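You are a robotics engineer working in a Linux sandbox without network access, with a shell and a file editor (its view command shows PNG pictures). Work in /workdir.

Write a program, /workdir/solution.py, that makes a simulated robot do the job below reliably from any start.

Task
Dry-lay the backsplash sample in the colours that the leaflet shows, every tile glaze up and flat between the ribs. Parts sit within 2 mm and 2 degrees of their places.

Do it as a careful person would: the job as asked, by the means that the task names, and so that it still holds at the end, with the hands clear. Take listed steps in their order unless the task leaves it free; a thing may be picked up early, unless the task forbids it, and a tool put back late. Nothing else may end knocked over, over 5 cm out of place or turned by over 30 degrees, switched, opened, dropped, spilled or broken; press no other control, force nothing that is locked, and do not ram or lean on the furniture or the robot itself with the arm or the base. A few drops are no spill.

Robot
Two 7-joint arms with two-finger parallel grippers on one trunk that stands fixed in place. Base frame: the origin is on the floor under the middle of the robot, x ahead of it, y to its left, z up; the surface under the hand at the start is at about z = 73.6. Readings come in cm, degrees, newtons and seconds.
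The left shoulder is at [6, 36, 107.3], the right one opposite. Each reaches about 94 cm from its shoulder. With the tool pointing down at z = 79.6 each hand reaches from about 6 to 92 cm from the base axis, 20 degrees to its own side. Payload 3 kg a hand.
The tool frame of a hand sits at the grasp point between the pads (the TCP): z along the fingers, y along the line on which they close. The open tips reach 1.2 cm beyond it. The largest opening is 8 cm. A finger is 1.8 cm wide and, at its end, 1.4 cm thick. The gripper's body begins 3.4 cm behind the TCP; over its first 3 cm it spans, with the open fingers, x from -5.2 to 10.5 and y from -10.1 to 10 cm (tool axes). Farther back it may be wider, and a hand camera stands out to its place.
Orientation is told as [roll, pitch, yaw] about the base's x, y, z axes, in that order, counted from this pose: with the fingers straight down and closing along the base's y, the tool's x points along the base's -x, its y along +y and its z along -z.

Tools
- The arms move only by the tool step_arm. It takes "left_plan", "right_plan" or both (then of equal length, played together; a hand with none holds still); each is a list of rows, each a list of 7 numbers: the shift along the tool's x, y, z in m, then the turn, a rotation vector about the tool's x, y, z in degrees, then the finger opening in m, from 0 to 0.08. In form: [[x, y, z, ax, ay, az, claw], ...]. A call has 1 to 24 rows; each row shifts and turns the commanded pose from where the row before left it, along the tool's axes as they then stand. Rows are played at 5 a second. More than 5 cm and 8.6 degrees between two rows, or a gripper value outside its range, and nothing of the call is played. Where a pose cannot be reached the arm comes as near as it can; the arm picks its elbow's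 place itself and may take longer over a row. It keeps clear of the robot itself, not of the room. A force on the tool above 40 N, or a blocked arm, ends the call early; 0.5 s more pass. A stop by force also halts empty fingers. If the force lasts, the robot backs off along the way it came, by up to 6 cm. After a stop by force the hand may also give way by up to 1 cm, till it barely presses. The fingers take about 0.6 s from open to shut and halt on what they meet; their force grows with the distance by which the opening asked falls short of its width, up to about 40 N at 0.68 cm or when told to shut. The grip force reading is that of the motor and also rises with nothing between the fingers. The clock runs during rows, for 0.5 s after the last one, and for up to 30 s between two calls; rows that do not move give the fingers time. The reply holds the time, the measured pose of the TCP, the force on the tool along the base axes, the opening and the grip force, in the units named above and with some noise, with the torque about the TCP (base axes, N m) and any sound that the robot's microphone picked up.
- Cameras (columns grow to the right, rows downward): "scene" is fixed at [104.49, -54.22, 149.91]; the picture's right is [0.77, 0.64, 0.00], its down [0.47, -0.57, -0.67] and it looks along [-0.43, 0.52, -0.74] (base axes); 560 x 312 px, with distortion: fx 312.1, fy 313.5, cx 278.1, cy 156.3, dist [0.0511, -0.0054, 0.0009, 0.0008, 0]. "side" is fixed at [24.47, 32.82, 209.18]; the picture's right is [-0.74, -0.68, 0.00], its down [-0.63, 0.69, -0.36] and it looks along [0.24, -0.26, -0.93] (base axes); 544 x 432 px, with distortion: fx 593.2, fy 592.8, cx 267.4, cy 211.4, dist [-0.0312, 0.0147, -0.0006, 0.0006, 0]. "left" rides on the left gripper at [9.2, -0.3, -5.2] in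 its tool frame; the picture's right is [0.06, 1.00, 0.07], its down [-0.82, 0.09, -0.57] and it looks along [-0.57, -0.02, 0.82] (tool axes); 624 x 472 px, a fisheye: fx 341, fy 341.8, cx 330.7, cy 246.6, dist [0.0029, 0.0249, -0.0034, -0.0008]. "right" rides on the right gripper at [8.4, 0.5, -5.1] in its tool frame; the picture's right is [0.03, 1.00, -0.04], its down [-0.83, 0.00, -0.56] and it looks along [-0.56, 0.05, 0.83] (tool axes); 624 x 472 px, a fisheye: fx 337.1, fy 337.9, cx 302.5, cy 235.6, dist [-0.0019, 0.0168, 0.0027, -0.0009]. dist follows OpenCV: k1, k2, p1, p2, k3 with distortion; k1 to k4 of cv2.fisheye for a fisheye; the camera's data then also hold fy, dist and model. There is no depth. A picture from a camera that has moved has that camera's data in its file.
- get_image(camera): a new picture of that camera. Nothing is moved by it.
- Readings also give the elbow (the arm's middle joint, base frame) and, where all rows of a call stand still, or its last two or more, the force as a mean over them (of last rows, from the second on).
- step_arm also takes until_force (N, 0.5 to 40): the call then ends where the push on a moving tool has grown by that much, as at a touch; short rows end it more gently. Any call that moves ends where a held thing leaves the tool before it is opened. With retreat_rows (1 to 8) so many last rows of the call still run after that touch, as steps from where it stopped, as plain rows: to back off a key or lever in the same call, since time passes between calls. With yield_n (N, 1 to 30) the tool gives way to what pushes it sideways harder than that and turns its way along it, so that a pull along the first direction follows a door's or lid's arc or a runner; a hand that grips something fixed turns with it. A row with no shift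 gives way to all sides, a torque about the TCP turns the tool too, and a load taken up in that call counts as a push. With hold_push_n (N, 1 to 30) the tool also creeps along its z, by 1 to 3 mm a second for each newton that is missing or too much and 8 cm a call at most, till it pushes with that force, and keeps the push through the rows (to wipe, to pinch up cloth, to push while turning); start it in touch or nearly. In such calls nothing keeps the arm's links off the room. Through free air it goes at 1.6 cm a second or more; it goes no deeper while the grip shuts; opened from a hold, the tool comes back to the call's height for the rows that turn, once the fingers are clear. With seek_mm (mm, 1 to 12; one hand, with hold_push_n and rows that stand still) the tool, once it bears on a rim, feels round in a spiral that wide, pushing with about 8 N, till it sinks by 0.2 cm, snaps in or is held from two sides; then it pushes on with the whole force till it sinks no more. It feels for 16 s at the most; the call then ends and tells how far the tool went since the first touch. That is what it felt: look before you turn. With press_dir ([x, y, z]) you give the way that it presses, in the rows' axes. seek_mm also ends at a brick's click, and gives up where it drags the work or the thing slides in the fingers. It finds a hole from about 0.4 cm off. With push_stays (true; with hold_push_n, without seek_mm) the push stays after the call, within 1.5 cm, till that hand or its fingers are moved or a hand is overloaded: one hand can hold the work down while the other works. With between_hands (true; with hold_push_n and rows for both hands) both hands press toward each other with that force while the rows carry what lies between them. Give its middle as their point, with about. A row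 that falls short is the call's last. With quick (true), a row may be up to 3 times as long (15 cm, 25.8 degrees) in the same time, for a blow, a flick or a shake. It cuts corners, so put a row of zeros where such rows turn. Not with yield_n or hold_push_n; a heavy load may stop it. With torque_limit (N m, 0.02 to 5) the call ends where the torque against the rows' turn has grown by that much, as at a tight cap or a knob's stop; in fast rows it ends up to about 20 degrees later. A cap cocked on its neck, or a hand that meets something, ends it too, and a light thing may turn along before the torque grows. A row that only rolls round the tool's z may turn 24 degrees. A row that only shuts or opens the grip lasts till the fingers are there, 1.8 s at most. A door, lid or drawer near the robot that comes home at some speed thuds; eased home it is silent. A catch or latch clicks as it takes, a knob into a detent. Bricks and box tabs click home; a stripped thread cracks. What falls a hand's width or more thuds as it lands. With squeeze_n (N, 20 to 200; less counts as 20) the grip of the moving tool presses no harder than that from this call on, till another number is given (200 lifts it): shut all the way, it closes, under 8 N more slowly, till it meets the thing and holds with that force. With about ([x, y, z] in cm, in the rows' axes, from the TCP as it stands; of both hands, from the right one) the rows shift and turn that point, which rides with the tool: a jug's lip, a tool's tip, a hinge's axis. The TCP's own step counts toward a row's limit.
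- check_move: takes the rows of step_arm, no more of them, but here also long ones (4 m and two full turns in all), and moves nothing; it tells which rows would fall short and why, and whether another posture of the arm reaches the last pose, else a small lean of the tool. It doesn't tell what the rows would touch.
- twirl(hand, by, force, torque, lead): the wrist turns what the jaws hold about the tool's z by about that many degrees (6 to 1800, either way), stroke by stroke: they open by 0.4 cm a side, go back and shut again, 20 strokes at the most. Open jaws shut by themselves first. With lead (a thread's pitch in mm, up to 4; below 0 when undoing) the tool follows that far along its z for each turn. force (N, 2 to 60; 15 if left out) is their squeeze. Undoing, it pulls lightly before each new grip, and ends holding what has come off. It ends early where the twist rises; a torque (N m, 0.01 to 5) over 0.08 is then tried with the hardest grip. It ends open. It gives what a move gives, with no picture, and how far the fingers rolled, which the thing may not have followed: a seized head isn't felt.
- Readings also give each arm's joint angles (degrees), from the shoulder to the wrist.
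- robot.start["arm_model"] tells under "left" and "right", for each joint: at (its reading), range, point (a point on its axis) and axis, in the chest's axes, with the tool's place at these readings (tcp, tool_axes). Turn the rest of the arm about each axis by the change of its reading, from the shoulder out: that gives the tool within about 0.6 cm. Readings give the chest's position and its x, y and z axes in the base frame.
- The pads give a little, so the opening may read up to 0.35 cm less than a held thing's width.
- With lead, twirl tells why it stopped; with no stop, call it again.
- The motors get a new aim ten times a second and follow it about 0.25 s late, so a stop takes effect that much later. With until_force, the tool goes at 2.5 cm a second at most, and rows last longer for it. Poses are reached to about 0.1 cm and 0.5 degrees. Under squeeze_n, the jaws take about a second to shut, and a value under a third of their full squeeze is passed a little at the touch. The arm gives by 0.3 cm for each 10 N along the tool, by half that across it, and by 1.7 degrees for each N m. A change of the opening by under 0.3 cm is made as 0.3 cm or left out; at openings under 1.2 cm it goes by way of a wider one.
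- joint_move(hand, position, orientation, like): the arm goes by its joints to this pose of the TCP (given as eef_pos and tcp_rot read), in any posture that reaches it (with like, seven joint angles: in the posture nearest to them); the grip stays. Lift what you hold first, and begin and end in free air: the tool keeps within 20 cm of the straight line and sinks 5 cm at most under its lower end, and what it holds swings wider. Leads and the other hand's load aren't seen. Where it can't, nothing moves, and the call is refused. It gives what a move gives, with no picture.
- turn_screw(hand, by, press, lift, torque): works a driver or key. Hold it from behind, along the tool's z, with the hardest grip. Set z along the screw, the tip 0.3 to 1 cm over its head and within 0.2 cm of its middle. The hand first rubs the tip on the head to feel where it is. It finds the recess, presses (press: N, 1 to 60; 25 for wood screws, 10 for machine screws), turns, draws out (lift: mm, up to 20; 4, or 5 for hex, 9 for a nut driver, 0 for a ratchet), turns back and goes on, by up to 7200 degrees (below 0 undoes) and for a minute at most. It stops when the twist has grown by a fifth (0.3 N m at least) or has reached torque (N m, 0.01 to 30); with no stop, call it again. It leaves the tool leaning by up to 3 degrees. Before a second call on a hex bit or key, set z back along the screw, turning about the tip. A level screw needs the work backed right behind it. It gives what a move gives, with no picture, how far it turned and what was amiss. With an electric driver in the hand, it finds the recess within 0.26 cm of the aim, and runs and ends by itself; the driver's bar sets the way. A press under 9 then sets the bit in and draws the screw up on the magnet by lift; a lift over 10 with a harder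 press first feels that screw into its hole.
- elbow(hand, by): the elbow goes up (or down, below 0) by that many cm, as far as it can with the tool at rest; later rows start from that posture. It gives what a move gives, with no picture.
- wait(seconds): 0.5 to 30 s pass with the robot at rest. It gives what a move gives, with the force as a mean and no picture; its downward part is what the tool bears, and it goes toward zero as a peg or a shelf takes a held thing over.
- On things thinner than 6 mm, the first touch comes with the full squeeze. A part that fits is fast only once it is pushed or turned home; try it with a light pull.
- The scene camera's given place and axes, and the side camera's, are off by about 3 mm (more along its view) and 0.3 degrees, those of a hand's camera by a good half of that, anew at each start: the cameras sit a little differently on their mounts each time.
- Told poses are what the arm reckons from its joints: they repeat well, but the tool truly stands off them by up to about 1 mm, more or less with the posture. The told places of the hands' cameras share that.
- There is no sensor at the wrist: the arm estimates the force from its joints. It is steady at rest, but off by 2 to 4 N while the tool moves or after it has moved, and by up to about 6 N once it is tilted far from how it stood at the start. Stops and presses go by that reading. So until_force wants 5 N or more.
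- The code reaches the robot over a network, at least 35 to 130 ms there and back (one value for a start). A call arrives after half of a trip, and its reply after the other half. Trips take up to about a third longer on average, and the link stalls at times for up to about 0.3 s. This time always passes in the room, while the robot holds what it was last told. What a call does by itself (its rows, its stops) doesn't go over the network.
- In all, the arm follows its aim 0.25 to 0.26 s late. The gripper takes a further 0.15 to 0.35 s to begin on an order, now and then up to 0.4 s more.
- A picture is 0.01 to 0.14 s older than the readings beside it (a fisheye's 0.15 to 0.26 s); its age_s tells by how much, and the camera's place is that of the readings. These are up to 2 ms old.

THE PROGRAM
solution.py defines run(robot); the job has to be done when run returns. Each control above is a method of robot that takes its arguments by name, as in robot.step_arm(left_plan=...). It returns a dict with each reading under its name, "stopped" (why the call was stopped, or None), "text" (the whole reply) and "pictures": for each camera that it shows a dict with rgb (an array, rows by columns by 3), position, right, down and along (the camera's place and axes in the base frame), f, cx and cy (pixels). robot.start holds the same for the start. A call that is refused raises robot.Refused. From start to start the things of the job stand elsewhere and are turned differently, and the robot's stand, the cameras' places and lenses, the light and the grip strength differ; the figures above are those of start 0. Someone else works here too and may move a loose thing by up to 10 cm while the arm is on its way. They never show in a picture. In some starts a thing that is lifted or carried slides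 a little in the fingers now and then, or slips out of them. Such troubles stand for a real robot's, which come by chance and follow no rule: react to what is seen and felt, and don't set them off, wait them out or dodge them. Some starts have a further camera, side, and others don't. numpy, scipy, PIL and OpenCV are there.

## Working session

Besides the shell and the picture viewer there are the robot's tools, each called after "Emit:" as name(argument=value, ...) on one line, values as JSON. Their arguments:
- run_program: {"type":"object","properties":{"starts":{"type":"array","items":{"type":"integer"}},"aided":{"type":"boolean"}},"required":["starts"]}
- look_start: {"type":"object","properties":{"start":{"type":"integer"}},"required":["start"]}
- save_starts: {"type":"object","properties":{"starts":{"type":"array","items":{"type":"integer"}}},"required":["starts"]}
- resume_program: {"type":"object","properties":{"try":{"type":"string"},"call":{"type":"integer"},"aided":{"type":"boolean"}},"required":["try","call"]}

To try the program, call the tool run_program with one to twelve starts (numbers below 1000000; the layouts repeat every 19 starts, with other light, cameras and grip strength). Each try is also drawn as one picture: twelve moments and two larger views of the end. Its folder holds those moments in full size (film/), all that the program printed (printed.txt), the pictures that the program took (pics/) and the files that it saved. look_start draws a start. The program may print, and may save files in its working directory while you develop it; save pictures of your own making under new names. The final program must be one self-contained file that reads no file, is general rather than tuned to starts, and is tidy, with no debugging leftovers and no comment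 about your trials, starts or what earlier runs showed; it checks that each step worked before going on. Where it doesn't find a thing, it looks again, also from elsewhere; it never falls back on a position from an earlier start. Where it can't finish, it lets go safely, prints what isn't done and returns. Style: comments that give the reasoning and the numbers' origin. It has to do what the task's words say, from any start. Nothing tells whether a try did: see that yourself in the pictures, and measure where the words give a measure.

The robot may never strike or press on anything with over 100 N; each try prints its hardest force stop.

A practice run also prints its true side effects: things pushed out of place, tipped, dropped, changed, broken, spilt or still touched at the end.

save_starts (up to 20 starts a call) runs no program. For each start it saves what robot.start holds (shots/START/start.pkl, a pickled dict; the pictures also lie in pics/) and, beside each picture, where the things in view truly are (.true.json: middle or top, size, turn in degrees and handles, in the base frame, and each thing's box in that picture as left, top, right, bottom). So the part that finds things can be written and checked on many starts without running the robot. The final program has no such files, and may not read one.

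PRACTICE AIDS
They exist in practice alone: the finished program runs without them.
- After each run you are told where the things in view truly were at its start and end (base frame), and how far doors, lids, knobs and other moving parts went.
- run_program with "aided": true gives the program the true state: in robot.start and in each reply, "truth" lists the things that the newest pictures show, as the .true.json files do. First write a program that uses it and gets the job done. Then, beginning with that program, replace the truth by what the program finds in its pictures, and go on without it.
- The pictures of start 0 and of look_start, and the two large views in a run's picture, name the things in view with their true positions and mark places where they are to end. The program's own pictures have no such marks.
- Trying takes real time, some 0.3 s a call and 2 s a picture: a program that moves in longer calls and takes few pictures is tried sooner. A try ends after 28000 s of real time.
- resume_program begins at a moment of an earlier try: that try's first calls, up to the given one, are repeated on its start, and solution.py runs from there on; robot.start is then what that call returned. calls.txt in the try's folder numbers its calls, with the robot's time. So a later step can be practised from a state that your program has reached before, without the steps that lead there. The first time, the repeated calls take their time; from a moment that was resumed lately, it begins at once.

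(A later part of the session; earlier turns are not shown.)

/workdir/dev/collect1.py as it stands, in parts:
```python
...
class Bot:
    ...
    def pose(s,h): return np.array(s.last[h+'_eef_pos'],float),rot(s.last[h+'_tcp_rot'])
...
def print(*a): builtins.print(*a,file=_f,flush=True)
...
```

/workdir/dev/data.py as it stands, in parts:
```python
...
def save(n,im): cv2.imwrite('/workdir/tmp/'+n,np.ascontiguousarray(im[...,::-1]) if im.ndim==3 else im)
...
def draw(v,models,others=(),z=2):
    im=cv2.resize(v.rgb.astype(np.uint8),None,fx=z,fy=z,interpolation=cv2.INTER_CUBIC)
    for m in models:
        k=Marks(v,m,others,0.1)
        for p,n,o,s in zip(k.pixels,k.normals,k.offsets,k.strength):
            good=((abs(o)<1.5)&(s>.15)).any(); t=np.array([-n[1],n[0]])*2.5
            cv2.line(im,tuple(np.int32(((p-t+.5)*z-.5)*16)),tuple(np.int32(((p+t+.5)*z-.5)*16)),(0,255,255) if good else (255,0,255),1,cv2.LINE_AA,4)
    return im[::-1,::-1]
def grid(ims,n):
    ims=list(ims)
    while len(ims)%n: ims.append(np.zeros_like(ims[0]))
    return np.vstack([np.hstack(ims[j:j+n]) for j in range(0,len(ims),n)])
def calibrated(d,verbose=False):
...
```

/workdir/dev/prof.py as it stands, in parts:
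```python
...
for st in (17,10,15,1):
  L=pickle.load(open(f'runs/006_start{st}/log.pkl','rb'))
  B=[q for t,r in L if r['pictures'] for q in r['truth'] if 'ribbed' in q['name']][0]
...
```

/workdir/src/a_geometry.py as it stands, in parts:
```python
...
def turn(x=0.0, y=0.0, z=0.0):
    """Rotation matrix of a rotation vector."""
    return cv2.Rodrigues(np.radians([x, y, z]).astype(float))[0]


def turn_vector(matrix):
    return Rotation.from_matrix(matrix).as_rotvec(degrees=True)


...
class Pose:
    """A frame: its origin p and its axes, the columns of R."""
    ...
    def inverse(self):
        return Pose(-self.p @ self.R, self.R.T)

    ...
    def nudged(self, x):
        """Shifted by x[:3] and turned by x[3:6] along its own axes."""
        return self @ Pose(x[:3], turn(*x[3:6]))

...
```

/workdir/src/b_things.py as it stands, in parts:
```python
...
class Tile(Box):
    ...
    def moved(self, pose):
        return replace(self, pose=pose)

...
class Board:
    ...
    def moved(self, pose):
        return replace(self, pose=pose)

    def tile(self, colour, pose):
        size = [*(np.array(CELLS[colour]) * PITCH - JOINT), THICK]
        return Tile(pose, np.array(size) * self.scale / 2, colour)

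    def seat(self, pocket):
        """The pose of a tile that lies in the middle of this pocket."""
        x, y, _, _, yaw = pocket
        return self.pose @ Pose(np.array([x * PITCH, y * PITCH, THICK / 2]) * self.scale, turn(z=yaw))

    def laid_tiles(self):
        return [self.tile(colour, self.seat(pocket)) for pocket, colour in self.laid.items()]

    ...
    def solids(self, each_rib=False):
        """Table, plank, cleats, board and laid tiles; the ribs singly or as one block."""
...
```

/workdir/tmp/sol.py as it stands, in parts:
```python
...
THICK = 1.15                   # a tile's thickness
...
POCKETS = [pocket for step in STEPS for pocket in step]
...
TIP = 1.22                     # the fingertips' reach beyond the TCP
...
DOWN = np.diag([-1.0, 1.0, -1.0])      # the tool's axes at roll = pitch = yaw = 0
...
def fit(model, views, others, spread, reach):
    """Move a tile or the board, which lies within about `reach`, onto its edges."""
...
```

```bash
cd /workdir; cat > dev/t_tiles.py <<'E'
import sys,time,re; sys.path.insert(0,'/workdir/dev')
from data import *
OLD=[('black',1.75,2),('black',1.75,0),('black',1.75,-2),('yellow',0,1.5),('green',1,1),('white',.5,2.5),('white',-.5,.5),('green',-1,2),('blue',0,-1.5),('green',.5,-.5),('white',1,-2),('green',-.5,-2.5),('white',-1,-1),('red',-1.75,1.5),('red',-1.75,-1.5)]
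def near(v,col,p): 
    c=[q for q in v.truth if col in q['name'] and 'tile' in q['name']]
    return min(c,key=lambda q:np.linalg.norm(np.array(q['centre'][:2])-p[:2])) if c else None
six=lambda e:np.r_[e.p*10,turn_vector(e.R)]
F=lambda a:' '.join('%5.1f'%x for x in a)
FLIP=Pose(R=DOWN)
ims=[]
for st in map(int,sys.argv[1:]):
    V,B=calibrated(f'006_start{st}'); laid={}
    for k,(col,u,w) in enumerate(OLD):
        vs={re.sub(r'\d','',v.tag):v for v in V if re.fullmatch(r'[a-z]+%d'%k,v.tag)}
        if 'after' not in vs: continue
        pk=[p for p in POCKETS if p[:2]==(u,w)][0]
        v=vs['pre']; b=B[v.h]; b.laid=laid; q=near(v,col,v.tool.p)
        t0=b.tile(col,Pose([*q['centre'][:2],b.pose.p[2]+(THICK/2-1.2)*b.scale],turn(z=q['yaw'])))
        f=fit(t0.moved(t0.pose.nudged([.2,-.2,0,0,0,2])),[v],(),[.5,.5,.2,.3,.3,5],.6)
        line=f'{st} {k:2d} {col[:3]} {v.h[0]} pre {F(six(t0.pose.inverse()@f.model.pose)[[0,1,2,5]])} {f.support:.2f}'
        if vs['low'].gap<1: print(line); continue
        for tag in ('hover','low'):
            v=vs[tag]; nom=v.tool@Pose([0,0,TIP-.3+t0.half[2]],DOWN)
            f=fit(t0.moved(nom),[v],(),[.3,.05,.2,.7,4,.5],.3); e=six(nom.inverse()@f.model.pose)
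            g=fit(b,[v],b.laid_tiles()+[f.model],[.3,.3,.1,.15,.15,.7],.4); e2=six(b.seat(pk).inverse()@g.model.seat(pk))
            line+=f' |{tag[0]} {F(e)} {f.support:.2f} B {F(e2[[0,1,2,5]])} {g.support:.2f} {g.count:3d}'
            if tag=='hover': ims.append(draw(v,[f.model],(),1.5)[:520,150:790])
        v=vs['after']; s=g.model.seat(pk); f=fit(t0.moved(s),[v],b.solids(True),[.2,.2,.3,5,3,2],.4)
        print(line,'|a',F(six(s.inverse()@f.model.pose)),'%.2f'%f.support,near(v,col,s.p)['tilt'])
        laid[pk]=col
save('a.png',grid([ims[i] for i in (0,1,2,4,7,13)],3))
E
python3 dev/t_tiles.py 17 10 15
```

```text
17  0 bla l pre   0.1  -0.5  -1.3   0.7 0.95 |h  -0.2   0.2  -2.0   0.0  -0.5   0.5 1.00 B   0.2   0.4  -0.1  -0.1 0.99  81 |l   0.2   0.3  -2.1   0.0  -0.5   0.7 1.00 B  -0.0   0.2   0.2   0.0 0.99  64 |a   0.6   1.2   1.9   0.1  -1.7  -0.4 1.00 0
17  1 bla r pre   0.9  -0.6  -0.9  -0.2 0.91 |h   2.4  -0.4  -2.4   0.1  -1.5   0.2 0.89 B   0.2  -0.1  -0.2  -0.1 1.00  91 |l   2.5   0.1  -2.3   0.1  -2.1   0.1 0.84 B  -0.1   0.2  -0.3  -0.1 0.99  83 |a   0.3  -1.0   2.0   0.9  -1.9   0.3 0.98 0
17  3 yel l pre  -0.1  -0.5   0.3   0.3 1.00 |h   2.1  -0.1  -0.2   0.1  -1.3  -0.0 1.00 B  -0.1  -0.4   1.2   0.6 0.98 102 |l   2.0   0.0  -0.3   0.1  -0.9  -0.0 1.00 B  -0.2   0.0   0.2  -0.0 0.97  91 |a   0.2  -0.2   0.7   0.1   0.9  -0.3 1.00 0
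17  4 gre l pre  -0.5  -0.5  -0.1  -0.0 1.00 |h   0.3   0.1   0.6   0.1  -0.0  -0.1 0.99 B   0.0   0.3  -0.3  -0.6 1.00  59 |l   0.3   0.3   0.6   0.3   0.0  -0.1 0.99 B  -0.2   0.4  -0.1  -0.0 0.99  54 |a  -0.9   0.2  -0.6  -0.2   0.6   0.6 1.00 0
17  5 whi l pre  -0.5  -0.5   0.8  -0.5 1.00 |h   0.4   0.4   0.6   0.0  -0.1  -0.5 1.00 B  -0.1   0.2   0.0  -0.0 0.95  32 |l   0.3   0.1   0.6  -0.0   0.0  -0.6 1.00 B   3.0  -0.6  -0.4  -0.5 0.69  27 |a  -3.1   0.7   1.2  -0.3   0.1   0.5 1.00 0
17  6 whi r pre  -0.3  -0.3   0.3   0.1 1.00 |h   0.0   0.0   0.5  -0.1  -0.3   0.3 0.99 B  -0.1   0.2   0.1   0.0 1.00  99 |l  -0.3   0.0   0.2  -0.1  -0.2   0.4 1.00 B  -0.4   0.4   0.2   0.0 0.99  86 |a   0.7   0.4   0.4   0.2   0.1  -0.2 1.00 0
17  7 gre l pre  -0.4  -0.7  -0.3   0.1 1.00 |h   0.0   0.1  -0.2  -0.0  -0.1   0.0 0.99 B   0.1   0.2   0.1   0.0 0.91  34 |l   0.2   0.3   0.3  -0.0  -0.1   0.1 0.99 B  -0.2   0.1   0.3   0.0 0.96  26 |a  -0.2   0.1   0.3  -0.2  -0.1   0.1 1.00 0
17  8 blu r pre   0.1  -1.5   0.1   0.1 1.00 |h   3.5  -0.1  -0.7  -0.1  -1.7   0.1 0.96 B  -0.0  -0.1  -0.2  -0.0 0.96  85 |l   4.0  -0.2  -0.8  -0.1  -1.7   0.1 1.00 B   0.2   0.1  -0.2   0.0 0.96  73 |a  -0.6   0.3   0.4  -0.0  -0.4  -0.0 1.00 0
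17  9 gre l pre  -0.8  -1.3  -0.6   0.3 1.00 |h   0.6   0.1   0.7   0.2  -0.1   0.3 1.00 B   0.2  -0.4  -0.3   0.1 0.90  32 |l   0.3   0.0   0.9   0.1   0.1   0.2 1.00 B  -0.2  -0.3   0.1   0.1 1.00  29 |a   0.2   0.6   0.8   0.0  -0.0   0.0 1.00 0
17 10 whi r pre  -0.6  -0.9   0.7   0.2 1.00 |h  -0.1   0.3   0.6   0.0  -0.1  -0.0 0.99 B  -0.7   0.0   0.0  -0.1 0.99  56 |l   0.1   0.2   0.7   0.0  -0.1  -0.0 1.00 B  -0.6  -0.0   0.2  -0.1 1.00  49 |a   0.4   0.4   0.5  -0.2  -0.1   0.0 1.00 0
17 11 gre r pre  -0.5  -1.0   0.3   0.1 1.00 |h   1.0   0.4  -0.9  -0.2  -0.6  -0.1 0.92 B  -0.0  -0.1  -0.2  -0.0 1.00  45 |l   1.1   0.4  -1.1  -0.2  -0.7  -0.0 0.91 B   0.1   0.0  -0.5  -0.0 1.00  35 |a   0.0  -0.3   1.0  -0.2  -0.3  -0.0 1.00 0
17 12 whi r pre  -0.9  -0.3   0.7   0.1 1.00 |h   1.8   0.2   0.5  -0.1  -1.0  -0.1 0.86 B   0.0   0.1   0.2  -0.0 0.95  19 |l   1.4   0.1   1.9  -0.1  -1.3   0.0 0.77 B   0.1   0.8   0.2   0.1 1.00  15 |a   0.1  -0.8   0.4  -0.2   0.3  -0.1 1.00 0
17 13 red r pre   0.5  -0.3   0.1   0.2 1.00 |h   0.7  -0.1   0.8   0.0   0.1   0.2 1.00 B  -0.2  -0.1   1.1   0.1 0.62   7 |l   1.0   0.1   1.3  -0.0  -0.3   0.1 0.98 B  -0.2  -0.1   3.2   0.1 0.88   7 |a   0.7   0.4  -2.3  -0.3   0.4  -0.2 1.00 0
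17 14 red l pre   0.3   0.2   0.9   0.3 0.97 |h  -0.1   0.9   1.7  -0.1   2.0  -0.1 1.00 B  -1.1  -0.6   0.4  -0.0 0.50   4 |l   0.9  -0.4  -1.8   0.1  -0.4   0.6 0.93 B  -1.3  -1.8   0.0  -0.0 1.00   9 |a   2.0   0.4   7.7   0.8  -5.2  -0.7 0.80 0
10  0 bla l pre   0.8  -0.8  -1.3  -1.4 0.87 |h   2.1   0.6  -1.6  -0.0  -1.4   0.2 1.00 B   0.3  -0.3   0.3  -0.0 0.99  75 |l   2.2   0.5  -1.6  -0.0  -1.4   0.3 1.00 B   0.3  -0.0   0.5  -0.0 0.98  63 |a   1.6   1.8   2.7   0.2  -1.7  -0.4 1.00 0
10  1 bla r pre   0.9   0.2  -0.6   0.2 1.00 |h   1.4   0.2  -0.2   0.0  -1.7   0.4 0.79 B  -0.1  -0.1   0.1  -0.0 1.00  78 |l   1.4   0.1  -0.5  -0.0  -1.8   0.3 0.79 B  -0.2  -0.2   0.3  -0.1 1.00  70 |a   0.9  -1.3   1.6   1.0  -1.1  -0.0 0.96 0
10  2 bla l pre   0.3  -0.3   0.1  -0.5 0.95 |h   2.7  -0.2  -1.3   0.0  -1.4  -0.0 0.92 B  -0.1  -0.1   0.1   0.0 0.99  48 |l   1.8  -0.2  -1.0   0.1  -1.2   0.1 0.98 B  -0.0  -0.0  -0.3   0.1 0.99  36 |a  -1.1   1.0   3.3   1.6   1.0  -0.2 0.96 0
10  3 yel l pre  -0.3  -0.4   0.0   0.3 0.99 |h   2.2  -0.4  -2.2   0.1  -2.1   0.1 0.93 B  -0.1   0.2  -0.1   0.0 0.99 100 |l   2.3   0.6  -2.1   0.0  -1.8  -0.1 0.94 B  -0.1   0.1  -0.3  -0.0 0.98  88 |a   0.1   0.1   0.6   0.1   1.0   0.4 1.00 0
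10  4 gre l pre   0.1   0.3  -0.2  -0.0 0.99 |h  -0.2   0.2  -0.2   0.2  -0.4   0.6 0.98 B   0.0   0.2  -0.0  -0.1 0.97  61 |l  -1.4   0.3   0.7   0.4   0.3   0.6 0.98 B  -0.1   0.5  -0.4  -0.2 1.00  50 |a  -1.4   0.6  -0.9   0.8   0.8   0.2 1.00 0
10  5 whi l pre   0.1   0.0   0.4  -0.6 1.00 |h  -0.6  -0.1   0.6  -0.1  -0.0  -0.2 0.99 B  -0.2  -0.0  -0.4   0.0 0.96  37 |l  -0.6  -0.1   0.6  -0.1   0.0  -0.2 1.00 B  -0.4   0.1  -0.3  -0.0 0.97  27 |a   0.3  -0.5   1.6   0.9   0.0  -0.1 1.00 0
10  6 whi r pre  -0.1  -0.3   1.1  -0.0 1.00
10  7 gre l pre   0.2  -0.2  -0.2  -0.3 0.99 |h  -0.4   0.0   0.4  -0.1  -0.1  -0.0 0.97 B  -0.1   0.3  -0.0   0.0 0.97  25 |l  -1.4   0.2   0.9   0.0   0.1  -0.1 0.98 B   0.3   0.2   0.4   0.0 1.00  22 |a  -2.1   0.9  -1.8   0.2   1.0  -0.0 1.00 0
10  8 blu r pre  -0.1  -0.9   0.1  -0.3 1.00
10  9 gre l pre   0.2   0.5  -0.3   0.2 1.00 |h  -0.8   0.0  -0.6  -0.1  -0.7  -0.1 1.00 B  -0.1   0.2  -0.3   0.0 0.98  62 |l  -1.7  -0.0   0.2  -0.0  -0.2   0.3 0.96 B   0.1   0.3  -0.2   0.0 0.97  55 |a  -0.5  -0.6   0.5  -0.1  -0.2  -0.1 0.99 0
10 10 whi r pre   0.5   0.2   0.5  -0.5 1.00
10 11 gre r pre   0.5  -0.2   0.1  -0.2 1.00
10 12 whi r pre  -0.1  -0.2   0.8   0.1 1.00 |h  -0.1   0.2   0.7   0.0   0.1   0.0 1.00 B  -1.4  -1.8  -0.3   0.4 1.00  37 |l  -0.1   0.2   0.9   0.1   0.0   0.0 1.00 B  -1.5  -1.7  -0.3   0.5 0.94  41 |a   0.7  -0.3   0.5  -0.2   0.0   0.1 1.00 0
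10 13 red r pre   0.2   0.9   0.4  -0.4 1.00 |h   0.4  -0.1  -1.4   0.0   1.8  -0.5 0.89 B  -1.8  -0.7  -0.8   0.4 1.00  11 |l   0.8   0.1  -0.1   0.0   0.5  -0.3 1.00 B  -1.5  -0.5  -0.4   0.3 0.82  13 |a  -1.1  -0.7   1.7  -0.1   0.1  -0.7 0.89 0
10 14 red l pre  -0.1   0.3  -0.2   0.3 1.00 |h   0.7  -0.4   1.2   0.0  -0.3   0.3 1.00 B  -1.0  -1.9  -0.0   0.5 0.94  25 |l   1.1  -0.5   0.2   0.1  -1.2   0.4 0.97 B  -1.2  -2.3   0.0   0.5 0.96  25 |a  -2.2   0.3  -2.3  -0.4   1.1   0.2 1.00 0
15  3 yel l pre   0.3   1.1  -0.1  -0.3 0.92 |h   3.3  -0.2  -1.1   0.2  -1.7  -0.1 0.94 B  -0.1   1.0  -0.6   0.1 0.99 136 |l   2.0  -0.0  -0.3   0.3  -0.9  -0.1 1.00 B   0.1   0.2   0.1   0.0 1.00 146 |a  -0.3   0.2   0.3   0.2   1.1   0.2 1.00 0
15  4 gre l pre  -0.7   0.4  -0.8  -0.2 1.00 |h   0.2  -0.3   0.3  -0.5  -0.1  -0.4 0.93 B   0.1   0.4  -0.1   0.0 0.95  98 |l   0.2  -0.1   0.7  -0.2  -0.1  -0.3 0.95 B  -0.2   0.0  -0.2  -0.1 0.99  98 |a   0.0   0.2   0.5   0.6  -0.3   0.4 1.00 0
15  5 whi l pre   0.1  -0.2   0.2   0.4 1.00 |h   0.6   0.2   0.2  -0.1   0.2   0.5 1.00 B   0.1   0.5  -0.1   0.0 0.96  81 |l   0.3   0.0   0.7  -0.0   0.4   0.4 1.00 B  -0.0   0.3  -0.5   0.0 0.99  74 |a   0.2  -0.4   1.0   0.0   0.2  -0.0 1.00 0
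15  6 whi r pre  -0.6  -0.2   0.8  -0.0 1.00 |h  -0.1  -0.0   1.3   0.0  -0.1  -0.3 1.00 B  -0.3  -0.1   0.4   0.0 0.99 105 |l  -0.1   0.2   1.2   0.1  -0.2  -0.2 1.00 B  -0.3   0.1   0.2  -0.0 0.99  88 |a   0.3   0.4   0.7   0.1   0.1   0.0 1.00 0
15  7 gre l pre  -0.8  -0.1   0.9  -0.3 1.00 |h   0.8   0.4   0.2   0.0  -0.2  -0.6 0.91 B  -0.2   0.2   0.4  -0.1 0.94  55 |l   0.4   0.0   0.2   0.0  -0.2  -0.4 0.99 B   0.3  -0.1   0.4  -0.0 0.97  37 |a  -2.5   1.5  -1.4   0.9   2.6  -0.6 1.00 0
15  8 blu r pre  -0.6   0.0   1.1  -0.4 1.00 |h   3.5  -0.3  -1.4   0.2  -1.9  -0.0 0.94 B  -0.4   0.6  -0.2  -0.3 0.98  91 |l   1.6   0.1  -0.4   0.1  -1.0  -0.1 0.99 B   0.1   0.1  -0.1   0.0 0.97  75 |a  -0.0  -0.0   0.3   0.3  -0.4   0.7 1.00 0
15  9 gre r pre   0.9  -0.1  -0.3  -0.0 1.00 |h   1.7   0.1  -0.1   0.1  -0.7  -0.4 1.00 B   0.1  -0.4   0.1  -0.1 0.90  60 |l   1.2   0.6  -0.0   0.1  -0.6  -0.5 1.00 B  -0.1  -0.0  -0.0  -0.1 1.00  51 |a  -0.2  -0.1   0.6   0.2   0.3  -0.2 0.99 0
15 10 whi r pre  -0.6  -0.6   0.6   0.0 1.00 |h  -1.1  -0.1   0.6  -0.1  -0.1   0.2 1.00 B  -0.2   0.3  -0.3  -0.1 0.93  55 |l  -1.1   0.2   0.4  -0.1  -0.0   0.3 1.00 B   0.0   0.3  -0.4  -0.1 0.91  43 |a   0.3  -0.2   0.9  -0.2  -0.1   0.1 1.00 0
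15 11 gre r pre  -0.6  -0.8  -0.3  -0.2 1.00 |h   0.7   0.4  -0.6  -0.1  -0.5   0.3 1.00 B   0.1   0.2  -0.4  -0.0 0.96  42 |l   1.1   0.1  -0.3  -0.0  -0.6   0.2 0.99 B  -0.0  -0.2  -0.2  -0.2 0.97  32 |a  -0.3   0.2   0.7  -0.1  -0.2   0.3 1.00 0
15 12 whi l pre  -0.6   0.4   0.6  -0.0 1.00 |h  -0.1   0.3   0.4   0.0  -0.1  -0.0 1.00 B   0.2  -0.1   0.0  -0.0 1.00  26 |l  -0.5   0.1   0.4  -0.0  -0.1  -0.0 1.00 B   0.1   0.0  -0.1  -0.0 1.00  27 |a  -0.5  -0.4   0.7  -0.2  -0.5   0.0 1.00 0
15 13 red r pre  -0.3   0.1   0.2  -0.6 0.99 |h   0.2  -0.1  -0.3  -0.0   0.5  -0.6 0.96 B  -0.4   0.7   0.1   0.3 0.79  14 |l   0.5  -0.2   0.6   0.0   0.3  -0.4 0.96 B  -0.2   0.5  -0.5  -0.0 1.00  11 |a  -1.5   0.2   1.8  -0.2  -0.0  -0.0 0.98 0
```

View /workdir/tmp/a.png

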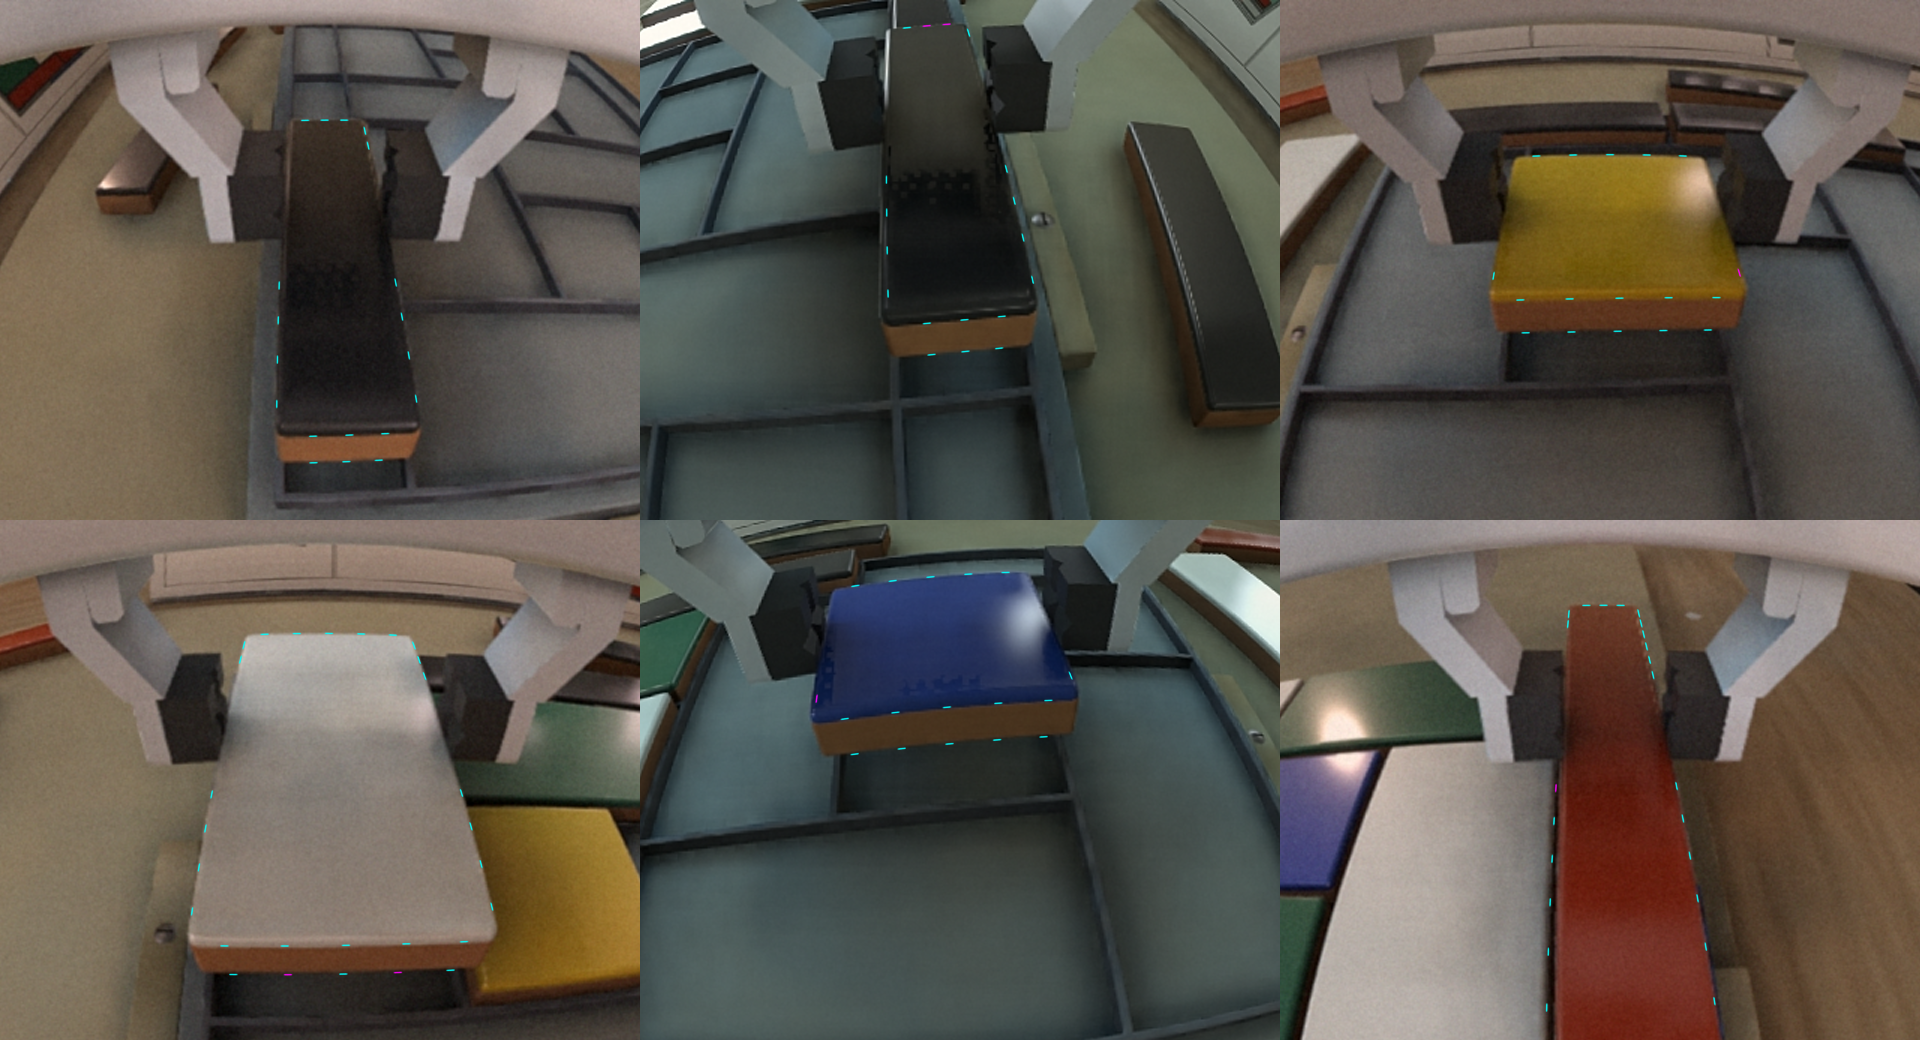

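```bash
cd /workdir && ls && ls src dev runs tmp && cat src/a_geometry.py src/b_things.py
```

```text
dev
pics
runs
shots
solution.py
src
start0
tmp
dev:
base.py
cam.py
collect1.py
data.py
prof.py
t_tiles.py

runs:
002_start0
004_start0
005_start1
006_start1
006_start10
006_start14
006_start15
006_start17
006_start3

src:
a_geometry.py
b_things.py
c_vision.py

tmp:
a.png
m_left_0.png
m_left_18.png
m_left_9.png
m_right_0.png
m_right_18.png
m_right_9.png
m_scene_0.png
m_scene_12.png
m_side_0.png
m_side_18.png
m_side_9.png
sol.py
tr.py
"""Dry-lay the backsplash sample.

Lengths are in cm, angles in degrees and forces in N throughout.
"""
import itertools
from dataclasses import dataclass, replace

import cv2
import numpy as np
from scipy.ndimage import gaussian_filter1d
from scipy.optimize import linprog
from scipy.spatial.transform import Rotation

# ------------------------------------------------------------------ the kit
# The kit's proportions, measured by camera and fingertip and given here for a
# pitch of 5 cm.  Its real size differs by some percent, so all of them are
# multiplied by the scale that is measured at the start.
PITCH = 5.0
JOINT = 0.3                    # a tile is this much smaller than its cells
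THICK = 1.15                   # a tile's thickness
GLAZE = 0.2                    # the glaze reaches this far down a tile's side
ROUND = 0.15                   # radius of the glaze's edge
RIB_WIDTH, RIB_HEIGHT = 0.14, 0.5
SLAB = (21.3, 31.3, 1.2)       # the backer board without its ribs
BASE = (32.3, 76.9, 1.15)      # the plank that carries board and loose tiles
BASE_AHEAD = 4.35              # from the board's middle to the plank's
CLEATS = [((x * 11.25, 0), (1.0, 7.5, 0.75)) for x in (1, -1)] + \
         [((0, y * 16.25), (5.6, 1.0, 0.75)) for y in (1, -1)]

# Length and width in pitches of the tiles of each colour.
CELLS = {'black': (2, 0.5), 'red': (3, 0.5), 'green': (2, 1), 'white': (2, 1),
         'yellow': (1, 1), 'blue': (1, 1)}

# The pockets as (x, y, length, width, turn), in pitches from the board's
# middle, x away from the robot and y to its left, grouped as the leaflet's
# steps group them: far border, left pinwheel, right pinwheel, near border.
STEPS = [
    [(1.75, 2, 2, 0.5, 90), (1.75, 0, 2, 0.5, 90), (1.75, -2, 2, 0.5, 90)],
    [(1, 1, 2, 1, 90), (0.5, 2.5, 2, 1, 0), (-0.5, 0.5, 2, 1, 0), (-1, 2, 2, 1, 90),
     (0, 1.5, 1, 1, 0)],
    [(0.5, -0.5, 2, 1, 0), (1, -2, 2, 1, 90), (-0.5, -2.5, 2, 1, 0), (-1, -1, 2, 1, 90),
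     (0, -1.5, 1, 1, 0)],
    [(-1.75, 1.5, 3, 0.5, 90), (-1.75, -1.5, 3, 0.5, 90)],
]
POCKETS = [pocket for step in STEPS for pocket in step]

UP = np.array([0.0, 0.0, 1.0])


# ----------------------------------------------------------------- geometry
def turn(x=0.0, y=0.0, z=0.0):
    """Rotation matrix of a rotation vector."""
    return cv2.Rodrigues(np.radians([x, y, z]).astype(float))[0]


def turn_vector(matrix):
    return Rotation.from_matrix(matrix).as_rotvec(degrees=True)


def unit(v):
    return v / (np.linalg.norm(v, axis=-1, keepdims=True) + 1e-12)


def ramp(value, zero, one):
    """A soft threshold: 0 at `zero`, rising to 1 at `one`."""
    return np.clip((value - zero) / (one - zero), 0, 1)


class Pose:
    """A frame: its origin p and its axes, the columns of R."""

    def __init__(self, p=(0, 0, 0), R=np.eye(3)):
        self.p, self.R = np.array(p, float), R

    def __matmul__(self, other):
        return Pose(self.place(other.p), self.R @ other.R)

    def inverse(self):
        return Pose(-self.p @ self.R, self.R.T)

    def place(self, points):
        return np.asarray(points) @ self.R.T + self.p

    def local(self, points):
        return (np.asarray(points) - self.p) @ self.R

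    def nudged(self, x):
        """Shifted by x[:3] and turned by x[3:6] along its own axes."""
        return self @ Pose(x[:3], turn(*x[3:6]))

    def shifted(self, by):
        return Pose(self.p + by, self.R)

    def at_height(self, z):
        return Pose([*self.p[:2], z], self.R)

    @property
    def tilt(self):
        return np.degrees(np.arccos(min(1.0, abs(self.R[2, 2]))))

    @property
    def yaw(self):
        return np.degrees(np.arctan2(-self.R[0, 1], self.R[1, 1]))


@dataclass(eq=False)
class Box:
    pose: Pose
    half: np.ndarray

    def corners(self):
        return self.pose.place(np.array(list(itertools.product((1, -1), repeat=3))) * self.half)

    def entry(self, start, end, grow=0.0):
        """The share of each way from start to end at which it enters the box, else inf."""
        a, b = self.pose.local(start), self.pose.local(end)
        half, way = self.half + grow, b - a + 1e-9
        one, other = (-half - a) / way, (half - a) / way
        first, last = np.minimum(one, other).max(-1), np.maximum(one, other).min(-1)
        return np.where((first < last) & (last > 0) & (first < 1), first, np.inf)


def span_box(frame, low, high):
    """The box between two corners that are given in a frame."""
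    low, high = np.array(low, float), np.array(high, float)
    return Box(frame @ Pose((low + high) / 2), abs(high - low) / 2)


def heights(boxes, points, grow=0.0):
    """Height of the highest of the boxes, widened by `grow`, over or under each point."""
    top = np.array(points, float)
    top[..., 2] = 200.0
    share = np.min([box.entry(top, top - 200 * UP, np.array([grow, grow, 0])) for box in boxes], 0)
    return 200.0 * (1 - np.minimum(share, 1))


def outline(half, spacing, corner):
    """Points along a rectangle's sides, `corner` clear of its ends, with outward normals."""
    points, normals = [], []
    for axis, sign in itertools.product((0, 1), (1, -1)):
        length = half[1 - axis] - corner
        for along in np.linspace(-length, length, max(3, int(2 * length / spacing) + 1)):
            normals.append(sign * np.eye(3)[axis])
            points.append(normals[-1] * half[axis] + along * np.eye(3)[1 - axis])
    return np.array(points), np.array(normals)


# ------------------------------------------------------ the tiles and board
# Colours are compared as "tints": (log brightness, log red/green, log
# green/blue).  A camera's exposure and colour cast only add a constant to
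# these, so the difference of two tints in one picture is free of both.
# These are the tints of the glazes and of the bare clay less the plank's.
TINT = {'black': (-1.0, 0.0, -0.15), 'red': (-0.55, 0.9, -0.1), 'green': (-0.55, -0.6, 0.15),
        'white': (0.5, -0.08, -0.17), 'yellow': (0.1, 0.15, 0.9), 'blue': (-0.5, -0.25, -0.9),
        'clay': (-0.6, 0.4, 0.15)}


def tint(rgb):
    r, g, b = np.moveaxis(np.asarray(rgb) + 8.0, -1, 0)    # + 8 calms the grain in the dark
    return np.stack([np.log((r + g + b) / 3), np.log(r / g), np.log(g / b)], -1)


@dataclass(eq=False)
class Tile(Box):
    """Its x runs along its length, its z out of the glaze."""
    colour: str

    def moved(self, pose):
        return replace(self, pose=pose)

    def edges(self, eye):
        """Edges that show from `eye` (own axes): points, directions and changes of tint.

        Each change is the one met on crossing the edge out of the tile.
        """
        points, normals = outline(self.half, 0.8, 0.55)
        along = np.cross(UP, normals)
        glaze, clay = np.array(TINT[self.colour]), np.array(TINT['clay'])
        sight = unit(eye - points - self.half[2] * UP)
        facing = (sight * normals).sum(1)
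        front, back = facing > 0.05, facing < -0.02
        # A side that faces away ends where the line of sight grazes the rounding.
        grazed = points + self.half[2] * UP + ROUND * (unit(np.cross(along, sight)) - normals - UP)
        # What lies beyond a glaze of middling brightness may be lighter or darker.
        beyond = -glaze * (1 if self.colour in ('black', 'white') else [0, 1, 1])
        parts = [(grazed, back, beyond),
                 (points + (self.half[2] - GLAZE) * UP, front, clay - glaze),
                 (points - self.half[2] * UP, facing > 0.15, -clay * [0, 1, 1])]
        return (np.vstack([p[use] for p, use, _ in parts]),
                np.vstack([along[use] for _, use, _ in parts]),
                np.vstack([np.tile(change, (use.sum(), 1)) for _, use, change in parts]))


@dataclass(eq=False)
class Board:
    """Its origin is the middle of the pockets' floor; `laid` maps pockets to colours."""
    pose: Pose
    scale: float
    laid: dict

    def moved(self, pose):
        return replace(self, pose=pose)

    def tile(self, colour, pose):
        size = [*(np.array(CELLS[colour]) * PITCH - JOINT), THICK]
        return Tile(pose, np.array(size) * self.scale / 2, colour)

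    def seat(self, pocket):
        """The pose of a tile that lies in the middle of this pocket."""
        x, y, _, _, yaw = pocket
        return self.pose @ Pose(np.array([x * PITCH, y * PITCH, THICK / 2]) * self.scale, turn(z=yaw))

    def laid_tiles(self):
        return [self.tile(colour, self.seat(pocket)) for pocket, colour in self.laid.items()]

    def block(self, middle, size, foot):
        half = np.array(size) * self.scale / 2
        return Box(self.pose @ Pose(np.array([*middle, foot]) * self.scale + half[2] * UP), half)

    @property
    def plank(self):
        return self.block((BASE_AHEAD, 0), BASE, -SLAB[2] - BASE[2])

    def solids(self, each_rib=False):
        """Table, plank, cleats, board and laid tiles; the ribs singly or as one block."""
        boxes = [self.block((0, 0), (300, 300, 1), -SLAB[2] - BASE[2] - 1), self.plank,
                 self.block((0, 0), SLAB, -SLAB[2])]
        boxes += [self.block(middle, size, -SLAB[2]) for middle, size in CLEATS]
        spans = rib_lines() if each_rib else [np.array([[-2, -3], [2, 3]]) * PITCH]
        boxes += [self.block((a + b) / 2, (*(abs(b - a) + RIB_WIDTH), RIB_HEIGHT), 0) for a, b in spans]
        return boxes + self.laid_tiles()

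    def edges(self, eye):
        """As Tile.edges: the ribs' upper edges, where a light top meets a dark wall."""
        walls = [outline(np.array([2, 3]) * PITCH + RIB_WIDTH / 2, 1.0, 0.7)]
        for x, y, length, width, yaw in POCKETS:
            if (x, y, length, width, yaw) not in self.laid:
                frame = Pose([x * PITCH, y * PITCH, 0], turn(z=yaw))
                points, normals = outline((np.array([length, width]) * PITCH - RIB_WIDTH) / 2, 1.0, 0.6)
                walls.append((frame.place(points), -normals @ frame.R.T))
        points, normals = (np.vstack(part) for part in zip(*walls))
        points = (points + RIB_HEIGHT * UP) * self.scale
        use = (unit(eye - points) * normals).sum(1) > 0.03
        return points[use], np.cross(UP, normals[use]), np.tile([-1.0, 0, 0], (use.sum(), 1))


def pocket_corners(pocket, share=1.0):
    """Corners of a pocket's cells, or of their inner share, on a board of scale 1."""
    x, y, length, width, yaw = pocket
    half = np.array((width, length) if yaw else (length, width)) * share / 2
    return (np.array([x, y]) + half * [[1, 1], [1, -1], [-1, -1], [-1, 1]]) * PITCH


def rib_lines():
    return [pair for corners in map(pocket_corners, POCKETS)
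            for pair in zip(corners, np.roll(corners, 1, 0))]


# ---------------------------------------------------------------- the hand
# From the robot's data sheet, in tool axes.
TIP = 1.22                     # the fingertips' reach beyond the TCP
FINGER_WIDTH, FINGER_THICK = 1.8, 1.4
BODY_BEHIND, BODY_SPAN = 3.4, 10.1
DOWN = np.diag([-1.0, 1.0, -1.0])      # the tool's axes at roll = pitch = yaw = 0


def hand_boxes(tool, gap):
    """The parts of a hand that its own camera sees: body, finger roots and pads."""
    boxes = [span_box(tool, (-2.2, -BODY_SPAN, -12), (2.2, BODY_SPAN, -BODY_BEHIND))]
    for side in (1, -1):
        inner = side * gap / 2
        boxes.append(span_box(tool, (-1.1, inner + side * 0.8, -BODY_BEHIND), (1.1, inner + side * 2.6, -0.7)))
        boxes.append(span_box(tool, (-FINGER_WIDTH / 2, inner, -0.7),
                              (FINGER_WIDTH / 2, inner + side * FINGER_THICK, TIP)))
    return boxes
```

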